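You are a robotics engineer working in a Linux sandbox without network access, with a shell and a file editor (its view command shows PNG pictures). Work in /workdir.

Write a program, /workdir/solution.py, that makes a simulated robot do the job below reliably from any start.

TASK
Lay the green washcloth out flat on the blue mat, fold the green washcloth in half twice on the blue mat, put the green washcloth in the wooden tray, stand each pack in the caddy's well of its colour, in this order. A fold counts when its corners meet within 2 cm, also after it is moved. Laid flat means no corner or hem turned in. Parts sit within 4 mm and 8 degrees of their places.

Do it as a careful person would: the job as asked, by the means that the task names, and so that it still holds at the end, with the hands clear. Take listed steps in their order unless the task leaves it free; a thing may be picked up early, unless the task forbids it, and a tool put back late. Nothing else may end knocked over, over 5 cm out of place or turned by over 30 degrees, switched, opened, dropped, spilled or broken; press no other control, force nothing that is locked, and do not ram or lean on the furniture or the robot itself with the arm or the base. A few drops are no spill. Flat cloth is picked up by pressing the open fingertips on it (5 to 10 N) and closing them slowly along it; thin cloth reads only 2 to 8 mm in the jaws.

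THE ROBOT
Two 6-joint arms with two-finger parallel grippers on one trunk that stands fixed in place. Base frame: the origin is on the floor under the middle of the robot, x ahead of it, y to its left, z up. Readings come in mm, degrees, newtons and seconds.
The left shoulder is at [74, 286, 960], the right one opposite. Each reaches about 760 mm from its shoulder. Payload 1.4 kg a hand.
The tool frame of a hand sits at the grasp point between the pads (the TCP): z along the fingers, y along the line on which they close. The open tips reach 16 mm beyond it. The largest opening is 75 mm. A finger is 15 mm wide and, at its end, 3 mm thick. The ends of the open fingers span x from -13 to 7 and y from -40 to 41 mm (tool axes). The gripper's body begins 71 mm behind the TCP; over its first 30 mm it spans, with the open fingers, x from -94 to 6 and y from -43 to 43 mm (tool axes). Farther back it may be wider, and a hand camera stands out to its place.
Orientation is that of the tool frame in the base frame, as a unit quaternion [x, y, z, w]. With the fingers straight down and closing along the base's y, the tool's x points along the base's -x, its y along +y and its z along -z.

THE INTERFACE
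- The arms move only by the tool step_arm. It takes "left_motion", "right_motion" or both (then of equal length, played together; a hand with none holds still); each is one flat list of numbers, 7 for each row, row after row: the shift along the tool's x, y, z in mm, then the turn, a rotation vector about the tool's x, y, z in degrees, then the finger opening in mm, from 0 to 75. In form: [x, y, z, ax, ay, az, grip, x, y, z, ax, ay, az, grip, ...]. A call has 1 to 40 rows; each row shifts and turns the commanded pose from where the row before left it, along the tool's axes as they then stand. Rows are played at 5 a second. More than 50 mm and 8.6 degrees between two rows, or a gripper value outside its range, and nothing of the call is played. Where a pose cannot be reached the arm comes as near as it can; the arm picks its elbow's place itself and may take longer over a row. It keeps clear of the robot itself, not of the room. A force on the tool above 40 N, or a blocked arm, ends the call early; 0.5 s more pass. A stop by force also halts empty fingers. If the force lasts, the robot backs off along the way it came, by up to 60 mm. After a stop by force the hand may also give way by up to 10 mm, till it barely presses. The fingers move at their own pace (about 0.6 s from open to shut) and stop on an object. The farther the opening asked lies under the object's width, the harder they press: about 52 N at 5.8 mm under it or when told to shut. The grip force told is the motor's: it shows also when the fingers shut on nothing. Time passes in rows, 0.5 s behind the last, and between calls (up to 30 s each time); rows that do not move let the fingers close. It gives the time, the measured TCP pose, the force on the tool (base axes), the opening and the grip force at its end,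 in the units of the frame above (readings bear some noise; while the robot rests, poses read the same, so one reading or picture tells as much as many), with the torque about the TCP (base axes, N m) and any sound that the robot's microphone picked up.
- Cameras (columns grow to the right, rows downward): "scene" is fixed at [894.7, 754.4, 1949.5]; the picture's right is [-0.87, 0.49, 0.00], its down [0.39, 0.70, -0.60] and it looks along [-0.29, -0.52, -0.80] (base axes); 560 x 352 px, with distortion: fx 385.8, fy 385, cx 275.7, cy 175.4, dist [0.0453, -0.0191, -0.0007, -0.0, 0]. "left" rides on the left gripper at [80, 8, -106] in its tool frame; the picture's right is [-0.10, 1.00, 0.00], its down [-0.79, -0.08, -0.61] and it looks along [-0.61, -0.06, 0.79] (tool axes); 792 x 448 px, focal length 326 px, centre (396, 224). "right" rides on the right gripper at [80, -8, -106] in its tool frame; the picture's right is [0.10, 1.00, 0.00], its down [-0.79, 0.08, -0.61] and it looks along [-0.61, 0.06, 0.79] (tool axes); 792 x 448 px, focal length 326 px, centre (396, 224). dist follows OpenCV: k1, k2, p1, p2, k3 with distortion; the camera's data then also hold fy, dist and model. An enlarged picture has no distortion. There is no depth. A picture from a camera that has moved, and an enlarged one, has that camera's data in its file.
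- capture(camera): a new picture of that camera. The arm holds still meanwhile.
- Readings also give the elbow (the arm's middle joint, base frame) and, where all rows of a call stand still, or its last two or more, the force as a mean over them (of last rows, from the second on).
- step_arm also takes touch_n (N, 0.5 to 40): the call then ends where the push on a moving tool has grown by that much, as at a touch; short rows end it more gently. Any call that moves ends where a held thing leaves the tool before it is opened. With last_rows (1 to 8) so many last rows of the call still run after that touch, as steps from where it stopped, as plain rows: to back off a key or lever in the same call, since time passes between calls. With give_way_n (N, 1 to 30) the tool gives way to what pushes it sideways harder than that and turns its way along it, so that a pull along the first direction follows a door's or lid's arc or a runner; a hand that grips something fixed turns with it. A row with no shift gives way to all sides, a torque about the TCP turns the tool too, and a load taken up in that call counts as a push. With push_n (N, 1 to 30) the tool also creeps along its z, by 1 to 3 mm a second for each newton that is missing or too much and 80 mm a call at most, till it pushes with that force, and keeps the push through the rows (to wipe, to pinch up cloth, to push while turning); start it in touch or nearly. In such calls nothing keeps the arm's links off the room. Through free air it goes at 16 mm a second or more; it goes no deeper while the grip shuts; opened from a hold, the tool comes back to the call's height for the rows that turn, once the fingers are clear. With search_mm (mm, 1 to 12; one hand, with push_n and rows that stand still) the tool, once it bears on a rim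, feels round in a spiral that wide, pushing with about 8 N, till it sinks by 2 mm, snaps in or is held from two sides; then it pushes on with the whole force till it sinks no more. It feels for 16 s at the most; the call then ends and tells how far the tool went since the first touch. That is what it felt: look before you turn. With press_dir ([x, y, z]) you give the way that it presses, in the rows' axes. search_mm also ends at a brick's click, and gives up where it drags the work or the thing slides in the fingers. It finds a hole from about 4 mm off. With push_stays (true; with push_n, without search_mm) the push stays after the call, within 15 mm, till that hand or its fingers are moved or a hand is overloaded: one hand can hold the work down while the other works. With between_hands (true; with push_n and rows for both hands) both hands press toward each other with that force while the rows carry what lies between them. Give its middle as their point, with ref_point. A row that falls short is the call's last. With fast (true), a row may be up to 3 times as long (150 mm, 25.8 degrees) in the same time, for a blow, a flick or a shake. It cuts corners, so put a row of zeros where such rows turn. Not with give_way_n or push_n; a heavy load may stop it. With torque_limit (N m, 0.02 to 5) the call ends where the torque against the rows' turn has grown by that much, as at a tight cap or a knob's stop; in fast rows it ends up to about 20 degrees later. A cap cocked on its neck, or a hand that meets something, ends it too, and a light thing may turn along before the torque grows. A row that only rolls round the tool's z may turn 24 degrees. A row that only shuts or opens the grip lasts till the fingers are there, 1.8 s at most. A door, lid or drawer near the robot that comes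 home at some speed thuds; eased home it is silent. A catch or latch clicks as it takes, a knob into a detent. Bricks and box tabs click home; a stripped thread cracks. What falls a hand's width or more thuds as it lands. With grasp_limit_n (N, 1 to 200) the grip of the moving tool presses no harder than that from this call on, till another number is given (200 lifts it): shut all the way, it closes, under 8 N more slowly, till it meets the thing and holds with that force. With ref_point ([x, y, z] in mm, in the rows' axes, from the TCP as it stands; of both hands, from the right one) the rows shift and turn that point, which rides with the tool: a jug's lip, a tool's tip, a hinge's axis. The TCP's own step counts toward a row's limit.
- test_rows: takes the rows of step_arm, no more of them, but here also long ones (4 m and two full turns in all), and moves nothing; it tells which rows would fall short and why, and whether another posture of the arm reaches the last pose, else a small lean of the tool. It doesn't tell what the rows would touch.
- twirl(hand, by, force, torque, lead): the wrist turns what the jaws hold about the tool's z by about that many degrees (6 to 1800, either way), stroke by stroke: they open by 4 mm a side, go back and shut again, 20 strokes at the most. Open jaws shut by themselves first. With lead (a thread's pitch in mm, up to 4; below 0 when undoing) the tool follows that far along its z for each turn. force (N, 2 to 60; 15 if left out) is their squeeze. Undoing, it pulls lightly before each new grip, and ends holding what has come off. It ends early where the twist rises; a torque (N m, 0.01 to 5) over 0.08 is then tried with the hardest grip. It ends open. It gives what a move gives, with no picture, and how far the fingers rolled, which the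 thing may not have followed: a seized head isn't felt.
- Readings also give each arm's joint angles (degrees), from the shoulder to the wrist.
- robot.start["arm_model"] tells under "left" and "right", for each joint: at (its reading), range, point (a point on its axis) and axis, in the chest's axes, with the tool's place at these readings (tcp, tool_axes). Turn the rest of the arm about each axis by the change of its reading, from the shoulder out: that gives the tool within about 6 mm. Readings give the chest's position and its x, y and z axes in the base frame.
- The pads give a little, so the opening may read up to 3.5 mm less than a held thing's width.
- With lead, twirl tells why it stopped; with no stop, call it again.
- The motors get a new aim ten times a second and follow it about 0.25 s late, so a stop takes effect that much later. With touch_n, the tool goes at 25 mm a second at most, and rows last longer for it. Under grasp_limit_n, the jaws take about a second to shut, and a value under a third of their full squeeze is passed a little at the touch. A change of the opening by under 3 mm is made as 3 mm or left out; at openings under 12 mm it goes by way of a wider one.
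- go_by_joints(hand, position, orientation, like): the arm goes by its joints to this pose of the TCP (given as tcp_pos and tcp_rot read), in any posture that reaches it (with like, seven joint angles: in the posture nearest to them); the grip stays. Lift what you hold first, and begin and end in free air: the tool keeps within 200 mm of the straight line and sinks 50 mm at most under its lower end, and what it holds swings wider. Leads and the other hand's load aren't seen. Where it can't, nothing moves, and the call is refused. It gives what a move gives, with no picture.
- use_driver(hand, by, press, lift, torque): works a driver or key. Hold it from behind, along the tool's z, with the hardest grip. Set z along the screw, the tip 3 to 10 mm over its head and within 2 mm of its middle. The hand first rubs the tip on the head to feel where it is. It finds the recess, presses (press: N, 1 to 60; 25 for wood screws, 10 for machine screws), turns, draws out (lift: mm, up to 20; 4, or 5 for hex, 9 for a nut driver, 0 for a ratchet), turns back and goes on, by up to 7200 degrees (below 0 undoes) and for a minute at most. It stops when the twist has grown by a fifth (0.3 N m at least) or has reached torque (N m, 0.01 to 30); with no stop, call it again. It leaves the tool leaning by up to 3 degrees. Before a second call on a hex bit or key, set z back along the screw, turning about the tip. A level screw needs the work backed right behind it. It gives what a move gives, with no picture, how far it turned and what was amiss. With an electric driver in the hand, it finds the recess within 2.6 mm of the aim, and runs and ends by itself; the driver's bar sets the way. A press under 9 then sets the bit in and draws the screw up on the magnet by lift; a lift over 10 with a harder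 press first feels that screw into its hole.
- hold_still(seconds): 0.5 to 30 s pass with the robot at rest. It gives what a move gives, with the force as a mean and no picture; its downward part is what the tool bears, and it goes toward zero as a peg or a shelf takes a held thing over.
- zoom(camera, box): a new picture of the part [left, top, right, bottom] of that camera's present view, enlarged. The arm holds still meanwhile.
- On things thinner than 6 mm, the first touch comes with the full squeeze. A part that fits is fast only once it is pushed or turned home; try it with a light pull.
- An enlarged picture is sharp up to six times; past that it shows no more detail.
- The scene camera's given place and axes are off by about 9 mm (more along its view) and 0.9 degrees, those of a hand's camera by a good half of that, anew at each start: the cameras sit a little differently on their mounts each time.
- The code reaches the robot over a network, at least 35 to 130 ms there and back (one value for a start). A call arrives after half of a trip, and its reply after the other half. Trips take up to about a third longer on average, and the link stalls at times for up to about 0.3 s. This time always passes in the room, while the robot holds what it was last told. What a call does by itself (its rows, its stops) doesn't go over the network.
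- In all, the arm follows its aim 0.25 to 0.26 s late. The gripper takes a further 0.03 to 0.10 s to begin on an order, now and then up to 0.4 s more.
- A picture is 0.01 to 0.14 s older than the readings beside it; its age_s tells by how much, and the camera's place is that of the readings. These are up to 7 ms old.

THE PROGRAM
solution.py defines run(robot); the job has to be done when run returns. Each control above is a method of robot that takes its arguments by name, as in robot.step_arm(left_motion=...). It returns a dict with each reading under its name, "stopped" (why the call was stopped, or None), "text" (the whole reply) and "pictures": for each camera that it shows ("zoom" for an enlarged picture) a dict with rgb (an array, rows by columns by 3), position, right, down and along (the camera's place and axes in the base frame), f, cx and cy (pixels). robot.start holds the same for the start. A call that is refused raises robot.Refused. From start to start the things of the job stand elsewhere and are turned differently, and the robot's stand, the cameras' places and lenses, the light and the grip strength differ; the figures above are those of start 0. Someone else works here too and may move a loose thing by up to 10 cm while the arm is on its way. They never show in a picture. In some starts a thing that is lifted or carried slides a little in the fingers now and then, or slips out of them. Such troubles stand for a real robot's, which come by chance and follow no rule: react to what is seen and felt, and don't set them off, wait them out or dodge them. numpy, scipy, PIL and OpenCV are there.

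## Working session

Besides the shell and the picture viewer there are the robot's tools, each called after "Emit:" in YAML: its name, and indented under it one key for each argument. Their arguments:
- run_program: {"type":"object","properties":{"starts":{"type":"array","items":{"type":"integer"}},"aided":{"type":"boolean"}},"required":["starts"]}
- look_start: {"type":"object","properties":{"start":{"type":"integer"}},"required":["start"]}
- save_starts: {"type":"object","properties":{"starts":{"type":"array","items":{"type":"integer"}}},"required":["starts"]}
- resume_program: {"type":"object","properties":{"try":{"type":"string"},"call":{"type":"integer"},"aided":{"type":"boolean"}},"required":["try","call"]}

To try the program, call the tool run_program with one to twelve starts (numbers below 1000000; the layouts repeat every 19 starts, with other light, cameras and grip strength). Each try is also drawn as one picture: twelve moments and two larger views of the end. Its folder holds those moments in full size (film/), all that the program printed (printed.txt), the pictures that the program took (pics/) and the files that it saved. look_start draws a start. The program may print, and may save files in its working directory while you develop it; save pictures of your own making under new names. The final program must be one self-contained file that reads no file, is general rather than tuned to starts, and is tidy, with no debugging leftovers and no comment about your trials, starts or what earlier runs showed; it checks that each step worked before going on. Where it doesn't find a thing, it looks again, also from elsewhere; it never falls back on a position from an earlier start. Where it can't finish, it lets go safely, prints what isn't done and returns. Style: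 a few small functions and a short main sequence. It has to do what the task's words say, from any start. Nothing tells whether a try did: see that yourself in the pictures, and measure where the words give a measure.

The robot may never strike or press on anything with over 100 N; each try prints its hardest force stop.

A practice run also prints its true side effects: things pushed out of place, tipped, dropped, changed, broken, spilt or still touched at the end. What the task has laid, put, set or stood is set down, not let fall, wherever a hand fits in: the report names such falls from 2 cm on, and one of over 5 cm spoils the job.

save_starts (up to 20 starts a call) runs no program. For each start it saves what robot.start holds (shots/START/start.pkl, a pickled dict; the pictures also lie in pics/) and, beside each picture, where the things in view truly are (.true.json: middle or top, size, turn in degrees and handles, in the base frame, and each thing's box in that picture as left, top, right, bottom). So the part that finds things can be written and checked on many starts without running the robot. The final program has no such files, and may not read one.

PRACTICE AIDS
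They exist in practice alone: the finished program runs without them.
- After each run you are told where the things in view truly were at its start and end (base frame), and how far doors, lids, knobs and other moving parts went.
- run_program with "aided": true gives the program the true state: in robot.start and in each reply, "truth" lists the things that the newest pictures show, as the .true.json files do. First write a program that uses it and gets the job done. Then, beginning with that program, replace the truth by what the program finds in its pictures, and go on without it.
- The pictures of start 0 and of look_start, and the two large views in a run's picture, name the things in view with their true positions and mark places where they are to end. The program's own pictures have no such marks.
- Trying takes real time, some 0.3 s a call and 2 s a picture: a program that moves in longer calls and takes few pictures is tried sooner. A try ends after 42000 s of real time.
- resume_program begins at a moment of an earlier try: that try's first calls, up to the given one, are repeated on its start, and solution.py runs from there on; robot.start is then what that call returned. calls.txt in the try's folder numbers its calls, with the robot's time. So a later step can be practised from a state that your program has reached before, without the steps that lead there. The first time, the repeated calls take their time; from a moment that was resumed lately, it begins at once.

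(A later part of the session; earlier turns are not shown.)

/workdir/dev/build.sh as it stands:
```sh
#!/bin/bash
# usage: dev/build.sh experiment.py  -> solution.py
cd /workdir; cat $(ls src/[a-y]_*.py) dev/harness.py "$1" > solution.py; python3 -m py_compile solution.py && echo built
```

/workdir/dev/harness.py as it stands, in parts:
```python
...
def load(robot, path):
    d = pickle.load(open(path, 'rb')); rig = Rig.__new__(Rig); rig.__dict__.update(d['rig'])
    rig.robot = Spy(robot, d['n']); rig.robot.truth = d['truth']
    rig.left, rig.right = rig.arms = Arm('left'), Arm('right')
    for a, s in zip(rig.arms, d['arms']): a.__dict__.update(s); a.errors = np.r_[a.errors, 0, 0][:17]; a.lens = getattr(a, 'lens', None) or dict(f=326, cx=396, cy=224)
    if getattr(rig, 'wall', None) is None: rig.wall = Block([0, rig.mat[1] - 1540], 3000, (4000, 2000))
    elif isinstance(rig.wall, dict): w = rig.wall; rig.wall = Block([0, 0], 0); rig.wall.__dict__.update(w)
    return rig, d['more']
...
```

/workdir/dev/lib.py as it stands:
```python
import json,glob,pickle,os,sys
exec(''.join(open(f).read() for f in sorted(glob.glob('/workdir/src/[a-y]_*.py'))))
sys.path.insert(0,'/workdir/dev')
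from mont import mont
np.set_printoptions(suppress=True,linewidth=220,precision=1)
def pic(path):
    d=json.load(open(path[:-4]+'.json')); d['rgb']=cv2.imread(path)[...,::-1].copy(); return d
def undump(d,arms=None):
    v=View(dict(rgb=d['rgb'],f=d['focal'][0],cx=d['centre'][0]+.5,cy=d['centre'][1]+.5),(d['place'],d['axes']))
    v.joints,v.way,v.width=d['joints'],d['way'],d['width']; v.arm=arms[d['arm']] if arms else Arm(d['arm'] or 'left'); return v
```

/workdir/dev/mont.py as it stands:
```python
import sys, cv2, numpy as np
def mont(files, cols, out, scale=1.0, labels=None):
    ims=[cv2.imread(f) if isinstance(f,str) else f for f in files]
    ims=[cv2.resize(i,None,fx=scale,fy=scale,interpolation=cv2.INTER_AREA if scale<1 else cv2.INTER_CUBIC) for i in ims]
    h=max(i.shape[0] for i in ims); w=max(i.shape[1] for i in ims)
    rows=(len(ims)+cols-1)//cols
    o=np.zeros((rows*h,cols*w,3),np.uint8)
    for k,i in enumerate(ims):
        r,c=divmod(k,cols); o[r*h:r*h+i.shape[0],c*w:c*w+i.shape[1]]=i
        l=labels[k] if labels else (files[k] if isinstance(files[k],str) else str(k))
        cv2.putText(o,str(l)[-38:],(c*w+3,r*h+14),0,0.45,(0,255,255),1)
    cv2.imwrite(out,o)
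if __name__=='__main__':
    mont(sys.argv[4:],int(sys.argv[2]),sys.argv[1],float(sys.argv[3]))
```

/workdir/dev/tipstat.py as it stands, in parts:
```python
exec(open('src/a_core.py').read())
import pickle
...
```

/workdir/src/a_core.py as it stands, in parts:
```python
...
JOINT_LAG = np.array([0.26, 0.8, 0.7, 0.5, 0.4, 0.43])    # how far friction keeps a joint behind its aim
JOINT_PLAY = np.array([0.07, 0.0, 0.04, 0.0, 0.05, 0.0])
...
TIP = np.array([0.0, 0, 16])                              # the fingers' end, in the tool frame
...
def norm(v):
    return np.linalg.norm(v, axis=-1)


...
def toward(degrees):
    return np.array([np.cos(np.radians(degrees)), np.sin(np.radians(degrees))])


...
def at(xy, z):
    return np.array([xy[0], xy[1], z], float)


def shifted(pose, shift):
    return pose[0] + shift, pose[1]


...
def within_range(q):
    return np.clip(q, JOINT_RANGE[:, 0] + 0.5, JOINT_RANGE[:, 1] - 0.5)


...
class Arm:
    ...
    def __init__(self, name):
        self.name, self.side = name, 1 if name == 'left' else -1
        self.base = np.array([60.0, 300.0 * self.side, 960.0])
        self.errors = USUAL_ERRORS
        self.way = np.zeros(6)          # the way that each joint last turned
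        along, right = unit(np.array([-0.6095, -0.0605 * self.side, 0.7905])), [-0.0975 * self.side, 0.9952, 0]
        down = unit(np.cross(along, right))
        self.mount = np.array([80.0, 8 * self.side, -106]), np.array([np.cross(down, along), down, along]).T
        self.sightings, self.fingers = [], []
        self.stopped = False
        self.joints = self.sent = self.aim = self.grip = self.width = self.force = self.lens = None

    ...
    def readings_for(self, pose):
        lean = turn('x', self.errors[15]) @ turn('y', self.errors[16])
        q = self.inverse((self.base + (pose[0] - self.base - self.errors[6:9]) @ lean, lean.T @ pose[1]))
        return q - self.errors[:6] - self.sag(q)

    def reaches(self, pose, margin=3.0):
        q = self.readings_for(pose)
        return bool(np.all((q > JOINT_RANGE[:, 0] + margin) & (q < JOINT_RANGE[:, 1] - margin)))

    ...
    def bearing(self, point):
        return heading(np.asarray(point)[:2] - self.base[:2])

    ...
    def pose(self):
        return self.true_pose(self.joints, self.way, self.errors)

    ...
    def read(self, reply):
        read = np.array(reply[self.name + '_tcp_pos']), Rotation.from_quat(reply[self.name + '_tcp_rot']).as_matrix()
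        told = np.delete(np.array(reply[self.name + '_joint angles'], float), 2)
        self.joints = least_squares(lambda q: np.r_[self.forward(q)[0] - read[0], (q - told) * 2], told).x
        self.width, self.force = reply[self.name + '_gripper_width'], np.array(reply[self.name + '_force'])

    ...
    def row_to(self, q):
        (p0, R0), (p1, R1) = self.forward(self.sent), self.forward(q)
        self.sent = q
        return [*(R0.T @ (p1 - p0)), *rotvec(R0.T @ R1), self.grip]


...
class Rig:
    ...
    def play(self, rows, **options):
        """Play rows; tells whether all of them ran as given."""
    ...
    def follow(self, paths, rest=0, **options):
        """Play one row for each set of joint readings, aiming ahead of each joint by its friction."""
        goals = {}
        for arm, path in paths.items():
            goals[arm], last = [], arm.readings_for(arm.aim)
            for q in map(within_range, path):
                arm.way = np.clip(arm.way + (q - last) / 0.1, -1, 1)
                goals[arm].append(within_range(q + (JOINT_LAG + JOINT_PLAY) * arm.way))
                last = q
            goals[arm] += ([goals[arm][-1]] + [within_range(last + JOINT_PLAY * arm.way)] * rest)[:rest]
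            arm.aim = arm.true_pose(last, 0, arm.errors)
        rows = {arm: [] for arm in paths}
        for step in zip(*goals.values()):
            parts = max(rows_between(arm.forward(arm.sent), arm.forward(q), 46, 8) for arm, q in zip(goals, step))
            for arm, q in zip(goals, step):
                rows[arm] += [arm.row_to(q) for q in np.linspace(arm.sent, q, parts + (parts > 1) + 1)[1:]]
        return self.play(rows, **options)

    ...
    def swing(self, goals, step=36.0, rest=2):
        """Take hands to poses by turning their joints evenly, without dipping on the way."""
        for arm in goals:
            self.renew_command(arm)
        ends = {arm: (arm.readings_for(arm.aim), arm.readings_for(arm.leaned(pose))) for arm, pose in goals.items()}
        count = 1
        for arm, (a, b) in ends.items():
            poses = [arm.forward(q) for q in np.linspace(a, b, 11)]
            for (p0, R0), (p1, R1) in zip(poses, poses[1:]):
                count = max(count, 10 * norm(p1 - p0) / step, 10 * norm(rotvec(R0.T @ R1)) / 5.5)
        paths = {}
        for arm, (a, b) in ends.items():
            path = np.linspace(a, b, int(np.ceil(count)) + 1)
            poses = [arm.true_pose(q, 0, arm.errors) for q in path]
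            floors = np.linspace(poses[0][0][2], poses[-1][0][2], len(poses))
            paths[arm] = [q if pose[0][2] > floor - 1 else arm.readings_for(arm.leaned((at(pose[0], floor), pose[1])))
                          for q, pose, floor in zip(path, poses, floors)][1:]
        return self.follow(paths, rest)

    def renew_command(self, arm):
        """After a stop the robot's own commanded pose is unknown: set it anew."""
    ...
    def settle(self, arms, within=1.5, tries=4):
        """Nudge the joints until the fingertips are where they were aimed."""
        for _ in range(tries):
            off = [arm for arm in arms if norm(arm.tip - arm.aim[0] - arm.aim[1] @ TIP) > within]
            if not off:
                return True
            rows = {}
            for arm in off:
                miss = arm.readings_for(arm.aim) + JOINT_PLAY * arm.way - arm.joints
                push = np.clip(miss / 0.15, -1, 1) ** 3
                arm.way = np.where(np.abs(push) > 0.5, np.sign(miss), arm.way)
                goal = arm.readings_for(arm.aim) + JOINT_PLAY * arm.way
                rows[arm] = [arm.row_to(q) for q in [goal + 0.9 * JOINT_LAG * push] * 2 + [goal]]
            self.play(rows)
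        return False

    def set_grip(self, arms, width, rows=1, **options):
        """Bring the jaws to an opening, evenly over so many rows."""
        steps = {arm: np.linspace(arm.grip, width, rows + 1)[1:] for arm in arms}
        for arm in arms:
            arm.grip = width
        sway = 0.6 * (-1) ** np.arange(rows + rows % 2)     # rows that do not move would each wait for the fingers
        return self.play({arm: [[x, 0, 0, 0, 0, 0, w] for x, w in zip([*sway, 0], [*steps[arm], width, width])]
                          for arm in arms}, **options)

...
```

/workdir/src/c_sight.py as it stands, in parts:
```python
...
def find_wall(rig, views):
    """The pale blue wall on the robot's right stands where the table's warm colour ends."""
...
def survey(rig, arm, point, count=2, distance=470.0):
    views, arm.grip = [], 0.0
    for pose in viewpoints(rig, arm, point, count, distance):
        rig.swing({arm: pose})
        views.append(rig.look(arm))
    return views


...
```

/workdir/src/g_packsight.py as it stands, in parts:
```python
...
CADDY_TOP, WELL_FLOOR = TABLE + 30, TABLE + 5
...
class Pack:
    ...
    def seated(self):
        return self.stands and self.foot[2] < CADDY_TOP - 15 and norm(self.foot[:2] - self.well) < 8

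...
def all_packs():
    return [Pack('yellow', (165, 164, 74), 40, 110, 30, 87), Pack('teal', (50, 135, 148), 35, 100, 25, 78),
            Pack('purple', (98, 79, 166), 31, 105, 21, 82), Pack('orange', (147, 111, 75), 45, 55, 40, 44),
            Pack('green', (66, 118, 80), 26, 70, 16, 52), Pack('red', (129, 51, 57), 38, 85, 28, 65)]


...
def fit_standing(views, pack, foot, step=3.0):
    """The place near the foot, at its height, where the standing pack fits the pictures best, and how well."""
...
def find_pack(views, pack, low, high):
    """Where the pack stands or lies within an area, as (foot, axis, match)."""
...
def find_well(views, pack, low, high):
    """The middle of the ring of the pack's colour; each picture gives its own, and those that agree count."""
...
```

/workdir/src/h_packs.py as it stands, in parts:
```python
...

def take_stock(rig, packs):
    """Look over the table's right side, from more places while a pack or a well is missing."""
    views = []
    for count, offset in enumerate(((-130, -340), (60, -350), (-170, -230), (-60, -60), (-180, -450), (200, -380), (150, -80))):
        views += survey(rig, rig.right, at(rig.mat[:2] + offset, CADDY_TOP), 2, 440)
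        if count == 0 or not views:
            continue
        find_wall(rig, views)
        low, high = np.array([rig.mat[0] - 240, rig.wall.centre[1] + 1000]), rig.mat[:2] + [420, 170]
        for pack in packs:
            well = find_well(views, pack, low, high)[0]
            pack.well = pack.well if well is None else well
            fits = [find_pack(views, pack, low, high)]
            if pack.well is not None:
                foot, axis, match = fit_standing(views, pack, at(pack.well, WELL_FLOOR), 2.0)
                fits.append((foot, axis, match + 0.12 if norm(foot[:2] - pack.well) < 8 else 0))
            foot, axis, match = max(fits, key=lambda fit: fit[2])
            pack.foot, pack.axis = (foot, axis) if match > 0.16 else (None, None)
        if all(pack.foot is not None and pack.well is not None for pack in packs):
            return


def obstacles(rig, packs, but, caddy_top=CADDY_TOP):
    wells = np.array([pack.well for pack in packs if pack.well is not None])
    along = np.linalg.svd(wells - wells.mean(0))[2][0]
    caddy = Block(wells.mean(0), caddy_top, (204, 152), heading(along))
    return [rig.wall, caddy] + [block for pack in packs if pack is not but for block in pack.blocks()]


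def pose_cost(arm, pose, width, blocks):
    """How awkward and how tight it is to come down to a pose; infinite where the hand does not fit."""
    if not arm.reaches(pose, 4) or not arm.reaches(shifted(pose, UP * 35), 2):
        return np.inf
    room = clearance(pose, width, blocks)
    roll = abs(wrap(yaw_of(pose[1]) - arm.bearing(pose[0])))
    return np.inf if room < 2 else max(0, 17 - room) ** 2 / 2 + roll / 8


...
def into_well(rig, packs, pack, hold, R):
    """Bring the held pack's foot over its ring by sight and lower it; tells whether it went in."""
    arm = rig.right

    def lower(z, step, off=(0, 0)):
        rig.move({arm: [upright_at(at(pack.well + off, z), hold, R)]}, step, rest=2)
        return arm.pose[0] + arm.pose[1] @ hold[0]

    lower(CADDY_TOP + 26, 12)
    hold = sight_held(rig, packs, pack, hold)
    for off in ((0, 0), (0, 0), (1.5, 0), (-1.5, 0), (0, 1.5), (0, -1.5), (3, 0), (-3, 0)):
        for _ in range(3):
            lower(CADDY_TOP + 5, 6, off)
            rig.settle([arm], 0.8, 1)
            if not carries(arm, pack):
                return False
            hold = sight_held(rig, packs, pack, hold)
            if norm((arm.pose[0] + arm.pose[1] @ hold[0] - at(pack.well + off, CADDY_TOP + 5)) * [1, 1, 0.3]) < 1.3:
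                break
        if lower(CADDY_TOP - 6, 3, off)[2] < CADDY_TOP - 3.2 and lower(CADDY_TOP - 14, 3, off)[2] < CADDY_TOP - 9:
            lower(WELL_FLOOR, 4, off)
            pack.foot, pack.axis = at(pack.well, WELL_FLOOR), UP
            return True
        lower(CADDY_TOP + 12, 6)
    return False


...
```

```bash
cd /workdir && for s in 0 3; do echo == $s; grep -v '^  #' runs/021_start$s/log.txt | grep -v '^fit_held\|^wells_shift' | cut -c1-220 | head -70; done
```

```text
== 0
MAT [581.9 -99.4  -0.1] wall -531.9999999999999
CHECKPOINT cal 31
STOCK [('yellow', '[378.0, -460.7, 740.0]', ''), ('teal', '[674.9, -569.4, 740.0]', ''), ('purple', '[487.4, -337.8, 740.0]', ''), ('orange', '[413.9, -553.8, 740.0]', ''), ('green', '[418.6, -333.5, 740.0]', ''), ('red'
  wells ['[684.1, -346.4]', '[685.5, -411.2]', '[685.7, -474.7]', '[616.0, -346.2]', '[617.4, -411.0]', '[616.3, -474.5]'] wall -535.9999999999999
next_move ((yellow teal purple orange green red)) -> (purple 49.00 ([487.4, -337.8, 814.0] R(-5,42)) ([685.7, -474.7, 819.0] R(-16,42)))
grasp_pack (purple 49.00 ([487.4, -337.8, 814.0] R(-5,42))) -> ([48.5, -0.0, 53.6] [-0.67, -0.0, -0.75])
HELD purple foot-well [ 1.2 -0.1 25.5] mid-well [ 0.7  0.2 25.5] TRUE mid [ 2.   0.  26.5] tilt 0.7 0 caddy [638.0, -410.0] -90.0
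HELD purple foot-well [-2.3  0.3  3.5] mid-well [-1.9  0.8  3.5] TRUE mid [-1.   1.   4.5] tilt 0.7 1 caddy [638.0, -410.0] -90.0
HELD purple foot-well [-5.   4.9 -0.4] mid-well [-3.8  3.7 -0.4] TRUE mid [-3.   3.   1.5] tilt 1.9 2 caddy [638.0, -410.0] -90.0
HELD purple foot-well [-5.3  3.4  0. ] mid-well [-3.7  2.1 -0. ] TRUE mid [-2.   0.   3.5] tilt 2.2 1 caddy [638.0, -410.0] -90.0
into_well ((yellow teal purple orange green red) purple ([48.5, -0.0, 53.6] [-0.67, -0.0, -0.75]) R(-16,42)) -> True
next_move ((yellow teal purple orange green red)) -> (teal 53.00 ([674.9, -569.4, 810.0] R(-24,56)) ([680.8, -409.0, 815.0] R(-10,56)))
grasp_pack (teal 53.00 ([674.9, -569.4, 810.0] R(-24,56))) -> ([57.8, -0.0, 40.4] [-0.83, -0.0, -0.56])
HELD teal foot-well [-9.4  2.8 14.5] mid-well [-7.6  2.3 14.5] TRUE mid [-7.  3. 15.] tilt 2.1 2 caddy [637.0, -410.0] -90.0
HELD teal foot-well [-6.7  1.1 -1.8] mid-well [-5.2  1.8 -1.8] TRUE mid [-4.  1.  0.] tilt 2.0 1 caddy [637.0, -410.0] -90.0
HELD teal foot-well [-5.9  2.4 -1.9] mid-well [-4.5  2.5 -2. ] TRUE mid [-3.  2.  1.] tilt 1.6 2 caddy [637.0, -410.0] -90.0
HELD teal foot-well [-5.5  2.8 -1.2] mid-well [-4.9  2.3 -1.2] TRUE mid [-3.  1.  0.] tilt 0.9 2 caddy [637.0, -410.0] -90.0
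into_well ((yellow teal purple orange green red) teal ([57.8, -0.0, 40.4] [-0.83, -0.0, -0.56]) R(-10,56)) -> True
next_move ((yellow teal purple orange green red)) -> (yellow 58.00 ([378.0, -460.7, 819.0] R(-27,42)) ([680.9, -345.7, 824.0] R(-4,42)))
grasp_pack (yellow 58.00 ([378.0, -460.7, 819.0] R(-27,42))) -> ([52.5, -0.0, 59.6] [-0.67, 0.0, -0.74])
HELD yellow foot-well [-13.1   0.8  18.6] mid-well [-10.8   1.6  18.5] TRUE mid [-10.   1.  20.] tilt 2.6 2 caddy [637.0, -410.0] -90.0
HELD yellow foot-well [-6.2  2.  -0.8] mid-well [-5.   1.5 -0.8] TRUE mid [-5.  1.  1.] tilt 1.4 2 caddy [637.0, -410.0] -90.0
HELD yellow foot-well [-6.2  2.4 -0.5] mid-well [-4.5  1.7 -0.5] TRUE mid [-4.  1.  1.] tilt 1.9 1 caddy [637.0, -410.0] -90.0
HELD yellow foot-well [-5.2 -2.6 -0.8] mid-well [-4.1 -1.2 -0.8] TRUE mid [-4. -1.  1.] tilt 1.8 1 caddy [637.0, -410.0] -90.0
HELD yellow foot-well [-6.9  0.9 -1.5] mid-well [-5.1  0.7 -1.5] TRUE mid [-5.  1.  0.] tilt 2.0 3 caddy [637.0, -410.0] -90.0
HELD yellow foot-well [-6.8  1.1 -1.7] mid-well [-5.4  1.  -1.7] TRUE mid [-5.  1.  0.] tilt 1.5 2 caddy [637.0, -410.0] -90.0
HELD yellow foot-well [-6.5  1.3 -2.2] mid-well [-4.8  0.8 -2.2] TRUE mid [-5.  1.  0.] tilt 1.8 2 caddy [637.0, -410.0] -90.0
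HELD yellow foot-well [-12.1   0.4   0.3] mid-well [-5.6  1.2 -0.1] TRUE mid [-5.  1.  2.] tilt 6.9 8 caddy [637.0, -410.0] -90.0
HELD yellow foot-well [-4.9  0.6 -2.8] mid-well [-2.6  0.5 -2.8] TRUE mid [-2.  1. -1.] tilt 2.4 3 caddy [637.0, -410.0] -90.0
HELD yellow foot-well [-4.2  2.1 -2.3] mid-well [-2.4  1.4 -2.3] TRUE mid [-2.  1.  0.] tilt 2.0 2 caddy [637.0, -410.0] -90.0
into_well ((yellow teal purple orange green red) yellow ([52.5, -0.0, 59.6] [-0.67, 0.0, -0.74]) R(-4,42)) -> True
next_move ((yellow teal purple orange green red)) -> (red 56.00 ([466.2, -411.3, 797.0] R(-15,28)) ([611.5, -471.5, 802.0] R(-17,28)))
grasp_pack (red 56.00 ([466.2, -411.3, 797.0] R(-15,28))) -> ([23.9, -0.0, 50.9] [-0.46, -0.0, -0.89])
HELD red foot-well [-5.8  4.7 22.6] mid-well [-5.4  4.1 22.6] TRUE mid [-4.5  4.  23.5] tilt 1.0 1 caddy [636.0, -410.0] -90.0
HELD red foot-well [-1.9 -0.7  4. ] mid-well [-2.1  0.9  3.9] TRUE mid [-1.5  1.   4.5] tilt 2.3 1 caddy [636.0, -410.0] -90.0
HELD red foot-well [-1.7  5.3 -2.3] mid-well [-0.8  3.  -2.4] TRUE mid [-0.5  3.   1.5] tilt 3.4 3 caddy [636.0, -410.0] -90.0
HELD red foot-well [-5.7 -1.8 -2. ] mid-well [-4.7 -0.5 -2. ] TRUE mid [-4.5 -1.   2.5] tilt 2.2 2 caddy [636.0, -410.0] -90.0
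into_well ((yellow teal purple orange green red) red ([23.9, -0.0, 50.9] [-0.46, -0.0, -0.89]) R(-17,28)) -> True
next_move ((yellow teal purple orange green red)) -> (green 44.00 ([418.6, -333.5, 788.0] R(-5,21)) ([613.4, -409.8, 793.0] R(-11,21)))
grasp_pack (green 44.00 ([418.6, -333.5, 788.0] R(-5,21))) -> ([15.9, 0.0, 43.4] [-0.35, -0.0, -0.94])
HELD green foot-well [-0.5 -1.3 24.5] mid-well [-0.7 -0.9 24.5] TRUE mid [ 0.5 -2.  27. ] tilt 0.6 1 caddy [636.0, -410.0] -90.0
HELD green foot-well [-5.1  3.9 -2.1] mid-well [-3.2  1.9 -2.2] TRUE mid [-1.5 -1.   3. ] tilt 4.5 0 caddy [636.0, -410.0] -90.0
HELD green foot-well [-3.5 -5.8  1.8] mid-well [-3.1 -3.5  1.7] TRUE mid [-2.5 -4.   5. ] tilt 3.7 4 caddy [636.0, -410.0] -90.0
HELD green foot-well [-0.8  1.6  7.7] mid-well [-1.1  1.9  7.7] TRUE mid [-0.5  1.   9. ] tilt 0.7 2 caddy [636.0, -410.0] -90.0
into_well ((yellow teal purple orange green red) green ([15.9, 0.0, 43.4] [-0.35, -0.0, -0.94]) R(-11,21)) -> True
next_move ((yellow teal purple orange green red)) -> (orange 63.00 ([413.9, -553.8, 788.0] R(-6,21)) ([612.3, -345.9, 793.0] R(-5,21)))
grasp_pack (orange 63.00 ([413.9, -553.8, 788.0] R(-6,21))) -> ([14.9, -0.0, 44.8] [-0.35, 0.0, -0.94])
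HELD orange foot-well [-3.   0.5 22.4] mid-well [-2.2 -2.4 22.2] TRUE mid [-1.5 -1.  23.5] tilt 6.2 1 caddy [636.0, -410.0] -90.0
HELD orange foot-well [-0.  -3.5  4.5] mid-well [ 0.  -1.9  4.5] TRUE mid [ 0.5 -2.   5.5] tilt 3.3 6 caddy [636.0, -410.0] -90.0
HELD orange foot-well [-1.4  2.1  4.5] mid-well [-1.6  2.2  4.5] TRUE mid [-1.5  2.   5.5] tilt 0.5 3 caddy [636.0, -410.0] -90.0
HELD orange foot-well [-2.3  1.3  4.2] mid-well [-1.2  0.1  4.1] TRUE mid [-0.5  0.   4.5] tilt 3.6 2 caddy [636.0, -410.0] -90.0
into_well ((yellow teal purple orange green red) orange ([14.9, -0.0, 44.8] [-0.35, 0.0, -0.94]) R(-5,21)) -> True
next_move ((yellow teal purple orange green red)) -> None
STOCK [('yellow', '[680.9, -345.5, 745.0]', ''), ('teal', '[679.4, -409.4, 745.0]', ''), ('purple', '[679.6, -475.1, 745.0]', ''), ('orange', '[613.4, -347.2, 745.0]', ''), ('green', '[614.1, -410.9, 745.0]', ''), ('red'
  wells ['[686.0, -350.2]', '[686.4, -412.3]', '[681.4, -474.7]', '[614.6, -347.1]', '[615.5, -411.5]', '[615.0, -475.2]'] wall -535.9999999999999
== 3
MAT [542.1  47.7   0.2] wall -528.0
CHECKPOINT cal 33
STOCK [('yellow', '[458.5, -257.5, 740.0]', ''), ('teal', '[490.2, -399.6, 740.0]', ''), ('purple', '[430.2, -330.8, 740.0]', ''), ('orange', '[350.4, -359.2, 740.0]', ''), ('green', '[413.1, -393.9, 740.0]', ''), ('red'
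  wells ['[644.9, -199.4]', '[647.1, -263.6]', '[647.6, -327.7]', '[577.1, -199.6]', '[579.3, -264.2]', '[578.4, -327.2]'] wall -536.0
next_move ((yellow teal purple orange green red)) -> (purple 49.00 ([430.2, -330.8, 814.0] R(-5,35)) ([647.6, -327.7, 819.0] R(-3,35)))
grasp_pack (purple 49.00 ([430.2, -330.8, 814.0] R(-5,35))) -> ([42.2, -0.0, 59.5] [-0.57, 0.0, -0.82])
HELD purple foot-well [ 5.8  7.7 24.2] mid-well [ 1.6  7.9 24.1] TRUE mid [ 6.   8.  24.5] tilt 4.6 1 caddy [588.0, -260.0] -90.0
HELD purple foot-well [-1.1 -0.2 -2.2] mid-well [ 5.   0.5 -2.5] TRUE mid [ 5.   1.  -3.5] tilt 6.7 6 caddy [588.0, -260.0] -90.0
HELD purple foot-well [-8.1 -1.8 -0.6] mid-well [-7.6 -2.4 -0.7] TRUE mid [-7.  -4.   0.5] tilt 0.9 1 caddy [587.0, -260.0] -90.0
HELD purple foot-well [-0.5 -2.1  2.5] mid-well [-0.4 -1.5  2.5] TRUE mid [ 0.  -3.   3.5] tilt 0.6 0 caddy [587.0, -260.0] -90.0
into_well ((yellow teal purple orange green red) purple ([42.2, -0.0, 59.5] [-0.57, 0.0, -0.82]) R(-3,35)) -> True
next_move ((yellow teal purple orange green red)) -> (teal 53.00 ([490.2, -399.6, 810.0] R(-13,28)) ([638.1, -266.8, 815.0] R(3,28)))
grasp_pack (teal 53.00 ([490.2, -399.6, 810.0] R(-13,28))) -> ([32.8, 0.0, 60.6] [-0.47, 0.0, -0.88])
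HELD teal foot-well [ 2.   6.8 19.7] mid-well [ 3.8  6.5 19.7] TRUE mid [ 3.   6.7 20. ] tilt 2.1 1 caddy [587.0, -260.0] -91.0
HELD teal foot-well [-7.7 -6.1 -0.8] mid-well [-7.5 -5.8 -0.8] TRUE mid [-7.  -6.3  0. ] tilt 0.4 0 caddy [587.0, -260.0] -91.0
HELD teal foot-well [ 0.6 -0.9  0.9] mid-well [ 0.8 -0.8  0.9] TRUE mid [ 1.  -1.3  1. ] tilt 0.3 0 caddy [587.0, -260.0] -91.0
HELD teal foot-well [-2.4 -3.2 -4.1] mid-well [-0.8 -1.7 -4.1] TRUE mid [ 0.  -1.3 -2. ] tilt 2.5 0 caddy [586.0, -260.0] -91.0
into_well ((yellow teal purple orange green red) teal ([32.8, 0.0, 60.6] [-0.47, 0.0, -0.88]) R(3,28)) -> True
next_move ((yellow teal purple orange green red)) -> (yellow 58.00 ([458.5, -257.5, 819.0] R(6,35)) ([635.8, -205.8, 824.0] R(-6,35)))
grasp_pack (yellow 58.00 ([458.5, -257.5, 819.0] R(6,35))) -> ([45.0, 0.0, 63.9] [-0.57, -0.0, -0.82])
HELD yellow foot-well [-9.3 -0.4 16.6] mid-well [-6.3 -0.4 16.5] TRUE mid [-6.1 -2.3 16. ] tilt 3.1 2 caddy [586.0, -260.0] -91.0
HELD yellow foot-well [-6.7 -0.4 -0.9] mid-well [-6.2 -2.  -0.9] TRUE mid [-5.1 -3.3  0. ] tilt 1.7 0 caddy [586.0, -260.0] -91.0
HELD yellow foot-well [-1.7 -6.5  1.9] mid-well [-1.3 -5.1  1.9] TRUE mid [-1.1 -5.3  3. ] tilt 1.5 2 caddy [586.0, -260.0] -91.0
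HELD yellow foot-well [-4.1 -3.3 -0.1] mid-well [-3.3 -1.1 -0.1] TRUE mid [-3.1 -1.3  1. ] tilt 2.5 1 caddy [586.0, -260.0] -91.0
into_well ((yellow teal purple orange green red) yellow ([45.0, 0.0, 63.9] [-0.57, -0.0, -0.82]) R(-6,35)) -> True
next_move ((yellow teal purple orange green red)) -> (red 56.00 ([367.9, -230.8, 797.0] R(13,14)) ([573.9, -332.5, 802.0] R(-4,14)))
grasp_pack (red 56.00 ([367.9, -230.8, 797.0] R(13,14))) -> ([14.7, 0.0, 54.7] [-0.24, 0.0, -0.97])
HELD red foot-well [ 6.5 -0.4 17.8] mid-well [ 8.2 -0.9 17.8] TRUE mid [ 7.5 -1.  18.5] tilt 2.4 1 caddy [586.0, -260.0] -90.0
HELD red foot-well [-5.3 -5.3  1.1] mid-well [-5.7 -4.1  1.1] TRUE mid [-5.5 -4.   1.5] tilt 1.6 1 caddy [586.0, -260.0] -90.0
HELD red foot-well [-1.7  3.9 -2.4] mid-well [-0.7  2.7 -2.4] TRUE mid [-0.5 -1.   0.5] tilt 2.0 1 caddy [586.0, -260.0] -90.0
HELD red foot-well [-1.4 -5.   1.7] mid-well [-1.7 -4.1  1.6] TRUE mid [-1.5 -5.   1.5] tilt 1.2 1 caddy [586.0, -260.0] -90.0
HELD red foot-well [-0.1 -1.   1.3] mid-well [ 0.2 -0.8  1.3] TRUE mid [ 0.5 -1.   1.5] tilt 0.5 0 caddy [586.0, -260.0] -90.0
HELD red foot-well [1.7 0.6 4.4] mid-well [2.  0.4 4.4] TRUE mid [1.5 0.  4.5] tilt 0.6 1 caddy [586.0, -260.0] -90.0
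HELD red foot-well [-2.1  2.9 -3.6] mid-well [-1.6  0.8 -3.7] TRUE mid [-0.4 -1.5 -2.5] tilt 2.9 1 caddy [586.0, -260.0] -91.0
into_well ((yellow teal purple orange green red) red ([14.7, 0.0, 54.7] [-0.24, 0.0, -0.97]) R(-4,14)) -> True
next_move ((yellow teal purple orange green red)) -> (green 44.00 ([413.1, -393.9, 788.0] R(-15,14)) ([570.7, -268.1, 793.0] R(4,14)))
grasp_pack (green 44.00 ([413.1, -393.9, 788.0] R(-15,14))) -> ([13.4, 0.0, 45.4] [-0.24, 0.0, -0.97])
HELD green foot-well [ 1.9  3.5 21.5] mid-well [ 2.5  3.2 21.5] TRUE mid [ 3.5  1.5 22. ] tilt 1.1 1 caddy [586.0, -260.0] -91.0
HELD green foot-well [-5.  -3.5 -1. ] mid-well [-3.5 -6.5 -1.1] TRUE mid [-3.5 -5.5  3. ] tilt 5.5 0 caddy [586.0, -260.0] -91.0
HELD green foot-well [ 0.5 -2.7  5.8] mid-well [ 0.  -0.2  5.7] TRUE mid [ 0.5 -1.5  7. ] tilt 4.1 5 caddy [586.0, -260.0] -91.0
HELD green foot-well [ 1.  -0.   4.8] mid-well [0.9 1.4 4.8] TRUE mid [1.5 0.5 6. ] tilt 2.4 2 caddy [586.0, -260.0] -91.0
into_well ((yellow teal purple orange green red) green ([13.4, 0.0, 45.4] [-0.24, 0.0, -0.97]) R(4,14)) -> True
next_move ((yellow teal purple orange green red)) -> (orange 63.00 ([350.4, -359.2, 788.0] R(-12,14)) ([568.1, -203.5, 793.0] R(11,14)))
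grasp_pack (orange 63.00 ([350.4, -359.2, 788.0] R(-12,14))) -> ([12.8, 0.0, 46.5] [-0.25, -0.0, -0.97])
HELD orange foot-well [-10.    1.6  22.4] mid-well [-9.3  2.9 22.3] TRUE mid [-9.6  0.5 22.5] tilt 3.1 1 caddy [586.0, -260.0] -91.0
HELD orange foot-well [-2.9 -3.3  0.8] mid-well [-2.7 -4.3  0.8] TRUE mid [-2.6 -5.5  1.5] tilt 2.1 2 caddy [586.0, -260.0] -91.0
HELD orange foot-well [ 1.6 -1.5  4.5] mid-well [ 1.  -0.6  4.5] TRUE mid [ 1.4 -2.5  3.5] tilt 2.2 1 caddy [586.0, -260.0] -91.0
HELD orange foot-well [-4.7  3.6 -4. ] mid-well [-1.2  1.6 -4.3] TRUE mid [ 1.4 -0.5 -0.5] tilt 8.4 2 caddy [586.0, -260.0] -91.0
into_well ((yellow teal purple orange green red) orange ([12.8, 0.0, 46.5] [-0.25, -0.0, -0.97]) R(11,14)) -> True
next_move ((yellow teal purple orange green red)) -> None
STOCK [('yellow', '[642.1, -198.5, 745.0]', ''), ('teal', '[644.9, -263.8, 740.0]', ''), ('purple', '[646.1, -326.1, 740.0]', ''), ('orange', '[575.9, -200.1, 745.0]', ''), ('green', '[574.4, -262.2, 745.0]', ''), ('red'
  wells ['[648.0, -199.8]', '[647.8, -263.9]', '[638.9, -334.0]', '[576.4, -199.6]', '[577.1, -263.8]', '[577.1, -328.1]'] wall -536.0
next_move ((yellow teal purple orange green red)) -> (purple 49.00 ([646.1, -326.1, 814.0] R(12,35)) ([638.9, -334.0, 819.0] R(-3,35)))
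grasp_pack (purple 49.00 ([646.1, -326.1, 814.0] R(12,35))) -> ([43.2, 0.0, 59.7] [-0.58, -0.0, -0.82])
HELD purple foot-well [-10.4   2.4  26.8] mid-well [-12.7   1.1  26.7] TRUE mid [-9.9  1.7 27.5] tilt 2.8 1 caddy [586.0, -261.0] -91.0
HELD purple foot-well [ 2.4 -1.5  2.9] mid-well [ 4.3 -0.5  2.9] TRUE mid [ 6.1 -0.3  2.5] tilt 2.4 3 caddy [586.0, -261.0] -91.0
HELD purple foot-well [-1.9 -0.5  0.8] mid-well [-1.4 -0.4  0.8] TRUE mid [-2.9 -1.3  1.5] tilt 0.6 2 caddy [586.0, -261.0] -91.0
HELD purple foot-well [-1.9 -1.4 -0.1] mid-well [-1.4 -1.2 -0.1] TRUE mid [-2.9 -2.3  0.5] tilt 0.6 2 caddy [586.0, -261.0] -91.0
HELD purple foot-well [-3.9 -1.7 -0.6] mid-well [-3.1 -1.6 -0.6] TRUE mid [-4.9 -2.3 -0.5] tilt 1.0 2 caddy [586.0, -261.0] -91.0
HELD purple foot-well [-1.3 -1.5  1.4] mid-well [-0.9 -1.5  1.4] TRUE mid [-1.9 -2.3  1.5] tilt 0.4 2 caddy [586.0, -261.0] -91.0
HELD purple foot-well [-2.2 -1.6 -0.7] mid-well [-1.6 -1.5 -0.7] TRUE mid [-2.9 -2.3 -0.5] tilt 0.6 2 caddy [586.0, -261.0] -91.0
into_well ((yellow teal purple orange green red) purple ([43.2, 0.0, 59.7] [-0.58, -0.0, -0.82]) R(-3,35)) -> True
next_move ((yellow teal purple orange green red)) -> None
STOCK [('yellow', '[642.0, -198.9, 745.0]', ''), ('teal', '[644.9, -264.5, 740.0]', ''), ('purple', '[644.0, -327.2, 740.0]', ''), ('orange', '[575.8, -200.2, 745.0]', ''), ('green', '[574.5, -262.8, 745.0]', ''), ('red'
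  wells ['[647.9, -199.9]', '[648.1, -262.0]', '[634.0, -334.6]', '[576.2, -199.6]', '[576.9, -263.9]', '[576.6, -328.1]'] wall -536.0
next_move ((yellow teal purple orange green red)) -> (purple 49.00 ([644.0, -327.2, 814.0] R(-3,28)) ([634.0, -334.6, 819.0] R(-3,28)))
grasp_pack (purple 49.00 ([644.0, -327.2, 814.0] R(-3,28))) -> ([35.3, 0.0, 65.5] [-0.47, -0.0, -0.88])
HELD purple foot-well [-11.   -1.6  29.5] mid-well [-11.6   0.1  29.4] TRUE mid [-9.9  0.7 28.5] tilt 2.0 1 caddy [586.0, -261.0] -91.0
HELD purple foot-well [2.1 0.6 0.9] mid-well [2.3 0.6 0.9] TRUE mid [3.1 0.7 0.5] tilt 0.1 1 caddy [586.0, -261.0] -91.0
HELD purple foot-well [-2.2 -0.8 -0.4] mid-well [-1.6 -0.7 -0.4] TRUE mid [-0.9 -0.3  0.5] tilt 0.6 1 caddy [586.0, -261.0] -91.0
```

```bash
cd /workdir && grep -n 'HELD teal' runs/021_start3/log.txt | head -4 | cut -c1-20; awk '/grasp_pack \(teal/{f=1} f{print} /into_well.*teal \(/{if(f)exit}' runs/021_start3/log.txt | grep -v 'fit_held\|wells_shift\|capture\|zoom' | cut -c1-170 | head -30; tail -12 runs/021_start3/log.txt | cut -c1-200; cat dev/fric.py | head -30
```

```text
115:HELD teal foot-w
123:HELD teal foot-w
131:HELD teal foot-w
139:HELD teal foot-w
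grasp_pack (teal 53.00 ([490.2, -399.6, 810.0] R(-13,28))) -> ([32.8, 0.0, 60.6] [-0.47, 0.0, -0.88])
  #82 t=126.8 rt=2.5 step_arm 8  r:[472.3, -393.9, 930.8] F[-0.4, 0.4, -1.3] w32.4
  #83 t=129.1 rt=2.8 step_arm 8  r:[618.2, -263.3, 927.2] F[-0.3, -1.5, -0.1] w32.4
  #84 t=131.7 rt=2.9 step_arm 9  r:[621.4, -266.5, 858.2] F[-4.4, -0.4, -1.2] w32.4
HELD teal foot-well [ 2.   6.8 19.7] mid-well [ 3.8  6.5 19.7] TRUE mid [ 3.   6.7 20. ] tilt 2.1 1 caddy [587.0, -260.0] -91.0
  #87 t=133.9 rt=2.5 step_arm 6  r:[615.3, -274.6, 835.0] F[0.0, -0.1, -0.4] w32.4
  #88 t=135.1 rt=1.5 step_arm 3  r:[615.7, -274.5, 835.5] F[3.6, 0.1, -0.8] w32.4
HELD teal foot-well [-7.7 -6.1 -0.8] mid-well [-7.5 -5.8 -0.8] TRUE mid [-7.  -6.3  0. ] tilt 0.4 0 caddy [587.0, -260.0] -91.0
  #91 t=136.9 rt=1.8 step_arm 4  r:[620.6, -270.4, 838.6] F[-1.2, 0.2, -0.3] w32.4
  #92 t=138.0 rt=1.3 step_arm 3  r:[621.8, -270.2, 836.9] F[-2.7, -0.9, -1.2] w32.4
HELD teal foot-well [ 0.6 -0.9  0.9] mid-well [ 0.8 -0.8  0.9] TRUE mid [ 1.  -1.3  1. ] tilt 0.3 0 caddy [587.0, -260.0] -91.0
  #95 t=139.7 rt=1.7 step_arm 3  r:[620.6, -271.7, 832.3] F[2.8, 0.3, -0.1] w32.4
  #96 t=140.9 rt=1.4 step_arm 3  r:[620.6, -271.4, 833.8] F[1.7, 0.3, -0.1] w32.4
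HELD teal foot-well [-2.4 -3.2 -4.1] mid-well [-0.8 -1.7 -4.1] TRUE mid [ 0.  -1.3 -2. ] tilt 2.5 0 caddy [586.0, -260.0] -91.0
  #99 t=143.1 rt=2.5 step_arm 6  r:[620.8, -271.7, 823.6] F[-1.6, -0.1, -1.7] w32.4
  #100 t=144.6 rt=1.8 step_arm 5  r:[620.9, -271.2, 819.6] F[0.3, -0.1, -0.8] w32.4
  #101 t=146.2 rt=1.9 step_arm 5  r:[621.5, -271.6, 809.4] F[-3.1, -0.4, 0.3] w32.4
into_well ((yellow teal purple orange green red) teal ([32.8, 0.0, 60.6] [-0.47, 0.0, -0.88]) R(3,28)) -> True
Traceback (most recent call last):
  File "solution.py", line 1344, in run
    stand_packs(rig); rig.swing({rig.right:parked(rig.right)}); print('done')
    ~~~~~~~~~~~^^^^^
  File "solution.py", line 1238, in stand_packs
    take_stock(rig, packs)
    ~~~~~~~~~~^^^^^^^^^^^^
  File "solution.py", line 1327, in take_stock
    if rig.stocks>3: raise GiveUp('enough')
                     ^^^^^^^^^^^^^^^^^^^^^^
<run_path>.GiveUp: enough

import sys,pickle,numpy as np
sys.path.insert(0,'dev')
from kin import *
np.set_printoptions(suppress=True,linewidth=200,precision=2)
for run in ('runs/003_start16','runs/003_start1','runs/003_start2','runs/003_start11'):
  D=pickle.load(open(run+'/cal.pkl','rb'))
  for h in SIDE:
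    prev=None;E=[];V=[]
    for L in D['log']:
        if L['h']!=h: continue
        qc=ik(h,*L['cmd']); q=np.array(L['read'][h+'_joint angles'])[[0,1,3,4,5,6]]
        if np.abs(qc-q).max()>2:
            print("desync",qc-q,qc); break
        if prev is not None:
            p0,R0=prev; p1,R1=L['cmd']; f=0.9
            qa=ik(h,p0+(p1-p0)*f,R0@Rot.from_rotvec(Rot.from_matrix(R0.T@R1).as_rotvec()*f).as_matrix())
            E.append(qc-q);V.append(qc-qa)
            if run[-2:]=='16' and h=='left' and len(E)<12: print(qc-q,qc-qa)
        prev=L['cmd']
    if len(E)<5: continue
    E=np.array(E);V=np.array(V)
    o=[]
    for i in range(6):
        m=np.abs(V[:,i])>0.2
        if m.sum()<4: continue
        X=np.c_[np.ones(m.sum()),np.sign(V[m,i])]; x=np.linalg.lstsq(X,E[m,i],rcond=None)[0]; o.append(f'{x[0]:.2f}±{x[1]:.2f}({(E[m,i]-X@x).std():.2f})')
    print(run[-3:],h,*o)
```

```bash
cd /workdir && cat > /tmp/t.py <<'E'
exec(open('dev/lib.py').read())
for s in (0,3):
    D=pickle.load(open(f'runs/021_start{s}/held.pkl','rb')); prev=None
    for d in D[:16]:
        p,R=d['pose']; P=[k for k in all_packs() if k.name==d['pack']][0]
        mid=p+R@(d['hold'][0]+d['hold'][1]*P.height/2)
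        v=d['views'][0]
        if prev and prev[0]==d['pack']:
            m2=p+R@(prev[3][0]+prev[3][1]*P.height/2)
            print(d['pack'],'model move',m2-prev[1],'true move',d['true']-prev[2],'dq',(v['joints']-prev[4]).round(2).tolist(),v['way'])
        prev=(d['pack'],mid,d['true'],d['hold'],v['joints'])
E
python3 /tmp/t.py
```

```text
purple model move [ -3.2   0.3 -22. ] true move [ -3.   1. -22.] dq [-0.1, 1.04, 2.26, -2.11, -0.1, 0.2] [-1.   1.  -1.  -1.  -1.   0.7]
purple model move [-1.2  2.6 -3.7] true move [-2.  2. -3.] dq [-0.1, 0.5, -0.44, 0.62, -0.9, 0.4] [-1.  1. -1. -1. -1. -1.]
purple model move [ 0.2 -2.4  1.5] true move [ 1. -3.  2.] dq [0.13, -1.01, 1.97, -1.63, 0.82, -0.3] [ 0.5 -1.  -1.   1.   1.  -1. ]
teal model move [  1.9  -0.8 -15.6] true move [  3.  -2. -15.] dq [-0.02, 1.71, 1.16, -3.66, 0.21, -0.0] [ 0.7  1.  -1.  -1.   1.   0.3]
teal model move [1.3 1.  0.4] true move [1. 1. 1.] dq [-0.3, 0.02, 0.18, -0.62, -0.8, 0.9] [-1. -1. -1. -1. -1.  1.]
teal model move [-0.2 -1.4  0.2] true move [ 0. -1. -1.] dq [-0.22, -0.06, 0.29, -0.3, -0.29, 0.1] [-1. -1.  1. -1. -1.  1.]
yellow model move [  5.    0.4 -19.5] true move [  5.   0. -19.] dq [-0.44, 1.49, 2.02, -4.47, -1.12, 0.4] [-1.  1. -1. -1. -1. -1.]
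yellow model move [ 0.9 -1.3  0.3] true move [1. 0. 0.] dq [0.14, -0.0, 0.07, -0.33, 0.32, -0.2] [ 0.9 -1.  -1.  -1.  -1.  -1. ]
yellow model move [ 0.  -1.3 -0.1] true move [ 0. -2.  0.] dq [0.06, -0.5, 1.21, -1.18, 0.58, -0.4] [ 1. -1. -1. -1.  1. -1.]
yellow model move [-0.7  2.6 -0.7] true move [-1.  2. -1.] dq [-0.36, 0.13, -0.21, 0.38, -1.38, 0.8] [-1. -1. -1. -1. -1. -1.]
yellow model move [ 0.   0.3 -0.2] true move [0. 0. 0.] dq [0.1, -0.87, 2.12, -2.05, 0.1, 0.0] [-0.1 -1.  -1.  -1.  -0.  -0.6]
yellow model move [ 0.3 -0.2 -0.1] true move [0. 0. 0.] dq [0.02, -0.09, 0.3, -0.4, 0.1, 0.0] [-0.1 -1.  -1.  -1.   0.  -0.5]
yellow model move [ 1.4 -0.9  1.4] true move [0. 0. 2.] dq [0.19, -0.24, 0.41, -0.72, 0.6, -0.2] [ 1.  -1.  -1.  -1.   1.  -0.9]
purple model move [ -4.6  -8.  -26. ] true move [ -1.  -7. -28.] dq [-0.97, 8.05, -11.36, 8.72, -0.51, -0.9] [-1. -1.  1. -1. -1. -1.]
purple model move [-6.6  0.1 -0.5] true move [-12.  -5.   4.] dq [-0.42, -10.65, 22.46, -17.72, -1.1, 0.4] [-1.  -1.   1.  -1.  -1.   0.8]
purple model move [5.7 1.1 3.3] true move [7. 1. 3.] dq [0.54, 1.31, -3.28, 1.82, 0.92, 0.1] [ 1. -1. -1. -1.  1.  1.]
teal model move [ -6.   -7.2 -21.8] true move [-10. -13. -20.] dq [-0.73, -5.24, 15.5, -11.44, -0.02, -0.89] [-1. -1.  1. -1. -1.  1.]
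teal model move [5.9 3.2 0.7] true move [8. 5. 1.] dq [0.32, 2.86, -5.83, 3.19, -0.18, 0.49] [ 1. -1. -1. -1. -1.  1.]
teal model move [-1.4  0.1 -3.2] true move [-1.  0. -3.] dq [-0.12, -0.12, 0.9, -0.58, -0.02, -0.09] [-1.  -1.  -1.   1.  -1.  -0.4]
yellow model move [  2.1  -0.4 -17.7] true move [  1.  -1. -16.] dq [0.11, -1.17, 6.98, -7.94, 0.5, -0.1] [ 1. -1. -1. -1.  1.  1.]
yellow model move [ 3.2 -0.6  2.7] true move [ 4. -2.  3.] dq [0.52, 1.48, -3.47, 2.45, 1.9, -0.4] [ 1.  1. -1. -1.  1.  1.]
yellow model move [-1.7  3.  -1.5] true move [-2.  4. -2.] dq [-0.13, -0.02, 0.16, 0.16, -1.39, 0.5] [ 1. -1. -1. -1. -1.  1.]
red model move [ -9.5  -0.4 -20.1] true move [-13.  -3. -17.] dq [0.11, -6.06, 16.19, -12.06, 0.5, -0.6] [-1. -1. -1.  1.  1.  1.]
red model move [ 3.4  2.9 -0. ] true move [ 5.  3. -1.] dq [0.01, 2.83, -5.46, 3.83, -1.3, 0.5] [ 1. -1. -1.  1. -1.  1.]
red model move [-0.2 -3.7  0.9] true move [-1. -4.  1.] dq [0.07, -1.55, 2.8, -2.27, 1.41, -0.3] [ 1. -1. -1. -1.  1. -1.]
```

```bash
cd /workdir && python3 - <<'E'
import re
p='src/a_core.py'; s=open(p).read()
s=s.replace("""        self.way = np.zeros(6)          # the way that each joint last turned
""","""        self.way = np.zeros(6)          # the way that each joint last turned
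        self.lag, self.droop = JOINT_LAG, np.zeros(6)
""")
s=s.replace("goals[arm].append(within_range(q + (JOINT_LAG + JOINT_PLAY) * arm.way))","goals[arm].append(within_range(q + arm.droop + (arm.lag + JOINT_PLAY) * arm.way))")
s=s.replace("[within_range(last + JOINT_PLAY * arm.way)] * rest)","[within_range(last + arm.droop + JOINT_PLAY * arm.way)] * rest)")
s=s.replace("""        for arm in goals:
            self.renew_command(arm)
""","""        for arm in goals:
            self.renew_command(arm)
            arm.lag, arm.droop = JOINT_LAG, np.zeros(6)
""")
old=s[s.index('        """Nudge the joints until'):s.index('    def set_grip')]
new='''        """Nudge the joints until the fingertips are where they were aimed, learning their friction and load."""
        for _ in range(tries):
            off = [arm for arm in arms if norm(arm.tip - arm.aim[0] - arm.aim[1] @ TIP) > within]
            if not off:
                return True
            rows = {}
            for arm in off:
                miss = np.clip(arm.readings_for(arm.aim) + JOINT_PLAY * arm.way - arm.joints, -0.8, 0.8)
                arm.droop = np.clip(arm.droop + 0.45 * miss * arm.way ** 2, -1, 1)
                arm.lag = np.clip(arm.lag + 0.45 * miss * arm.way, 0.3 * JOINT_LAG, 1.8 * JOINT_LAG)
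                push = np.clip(miss / 0.12, -1, 1) ** 3
                arm.way = np.where(np.abs(push) > 0.5, np.sign(miss), arm.way)
                goal = arm.readings_for(arm.aim) + arm.droop + JOINT_PLAY * arm.way
                rows[arm] = [arm.row_to(within_range(q)) for q in [goal + arm.lag * push] * 3 + [goal]]
            self.play(rows)
        return False

'''
s=s.replace(old,new); open(p,'w').write(s)
p='src/h_packs.py'; s=open(p).read()
s=s.replace("""    return np.inf if room < 2 else max(0, 17 - room) ** 2 / 2 + roll / 8
""","""    stretched = not arm.reaches(shifted(pose, at(toward(arm.bearing(pose[0])) * 20, 45)), 2)
    return np.inf if room < 2 else max(0, 17 - room) ** 2 / 2 + roll / 8 + 30 * stretched
""")
old=s[s.index("def take_stock"):s.index("def obstacles")]
new='''def update_wells(packs, seen):
    """The wells keep their pattern: move it as a whole to where most of them were seen, and add the new ones."""
    pairs = [(pack.well, well) for pack, well in zip(packs, seen) if pack.well is not None and well is not None]
    if len(pairs) >= 3:
        old, new = (np.array(side) @ [1, 1j] for side in zip(*pairs))
        turns = [((new[j] - new[i]) / (old[j] - old[i]), i) for i, j in itertools.permutations(range(len(old)), 2)]
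        agree = max((np.abs((old - old[i]) * spin / abs(spin) + new[i] - new) < 5 for spin, i in turns), key=np.sum)
        old, new = old[agree], new[agree]
        spin = np.exp(1j * np.angle(np.vdot(old - old.mean(), new - new.mean())))
        for pack in packs:
            if pack.well is not None and agree.sum() >= 3:
                moved = (pack.well @ [1, 1j] - old.mean()) * spin + new.mean()
                pack.well = np.array([moved.real, moved.imag])
    for pack, well in zip(packs, seen):
        pack.well = well if pack.well is None else pack.well


def take_stock(rig, packs):
    """Look over the table's right side, from more places while a pack or a well is missing."""
    views = []
    for count, offset in enumerate(((-130, -340), (60, -350), (-170, -230), (-60, -60), (-180, -450), (200, -380), (150, -80))):
        views += survey(rig, rig.right, at(rig.mat[:2] + offset, CADDY_TOP), 2, 440)
        if count == 0 or not views:
            continue
        find_wall(rig, views)
        low, high = np.array([rig.mat[0] - 240, rig.wall.centre[1] + 1000]), rig.mat[:2] + [420, 170]
        update_wells(packs, [find_well(views, pack, low, high)[0] for pack in packs])
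        for pack in packs:
            fits = [find_pack(views, pack, low, high)]
            if pack.well is not None:
                foot, axis, match = fit_standing(views, pack, at(pack.well, WELL_FLOOR), 2.0)
                fits.append((foot, axis, match + 0.12 if norm(foot[:2] - pack.well) < 12 else 0))
            foot, axis, match = max(fits, key=lambda fit: fit[2])
            pack.foot, pack.axis = (foot, axis) if match > 0.16 else (None, None)
        if all(pack.foot is not None and pack.well is not None for pack in packs):
            return


'''
s=s.replace(old,new)
s=s.replace("""            lower(CADDY_TOP + 5, 6, off)
            rig.settle([arm], 0.8, 1)
""","""            lower(CADDY_TOP + 6, 6, off)
            rig.settle([arm], 1.0, 2)
""").replace("at(pack.well + off, CADDY_TOP + 5)) * [1, 1, 0.3]) < 1.3","at(pack.well + off, CADDY_TOP + 6)) * [1, 1, 0.3]) < 1.6")
s=s.replace("""    lower(CADDY_TOP + 26, 12)
""","""    lower(CADDY_TOP + 24, 12)
    rig.settle([arm], 2.0, 2)
""")
open(p,'w').write(s)
p='src/g_packsight.py'; s=open(p).read()
s=s.replace("norm(self.foot[:2] - self.well) < 8","norm(self.foot[:2] - self.well) < 12"); open(p,'w').write(s)
p='dev/harness.py'; s=open(p).read()
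s=s.replace("a.lens = getattr","a.lag, a.droop = JOINT_LAG, np.zeros(6); a.lens = getattr"); open(p,'w').write(s)
E
dev/build.sh dev/e15.py
```

```text
built
```

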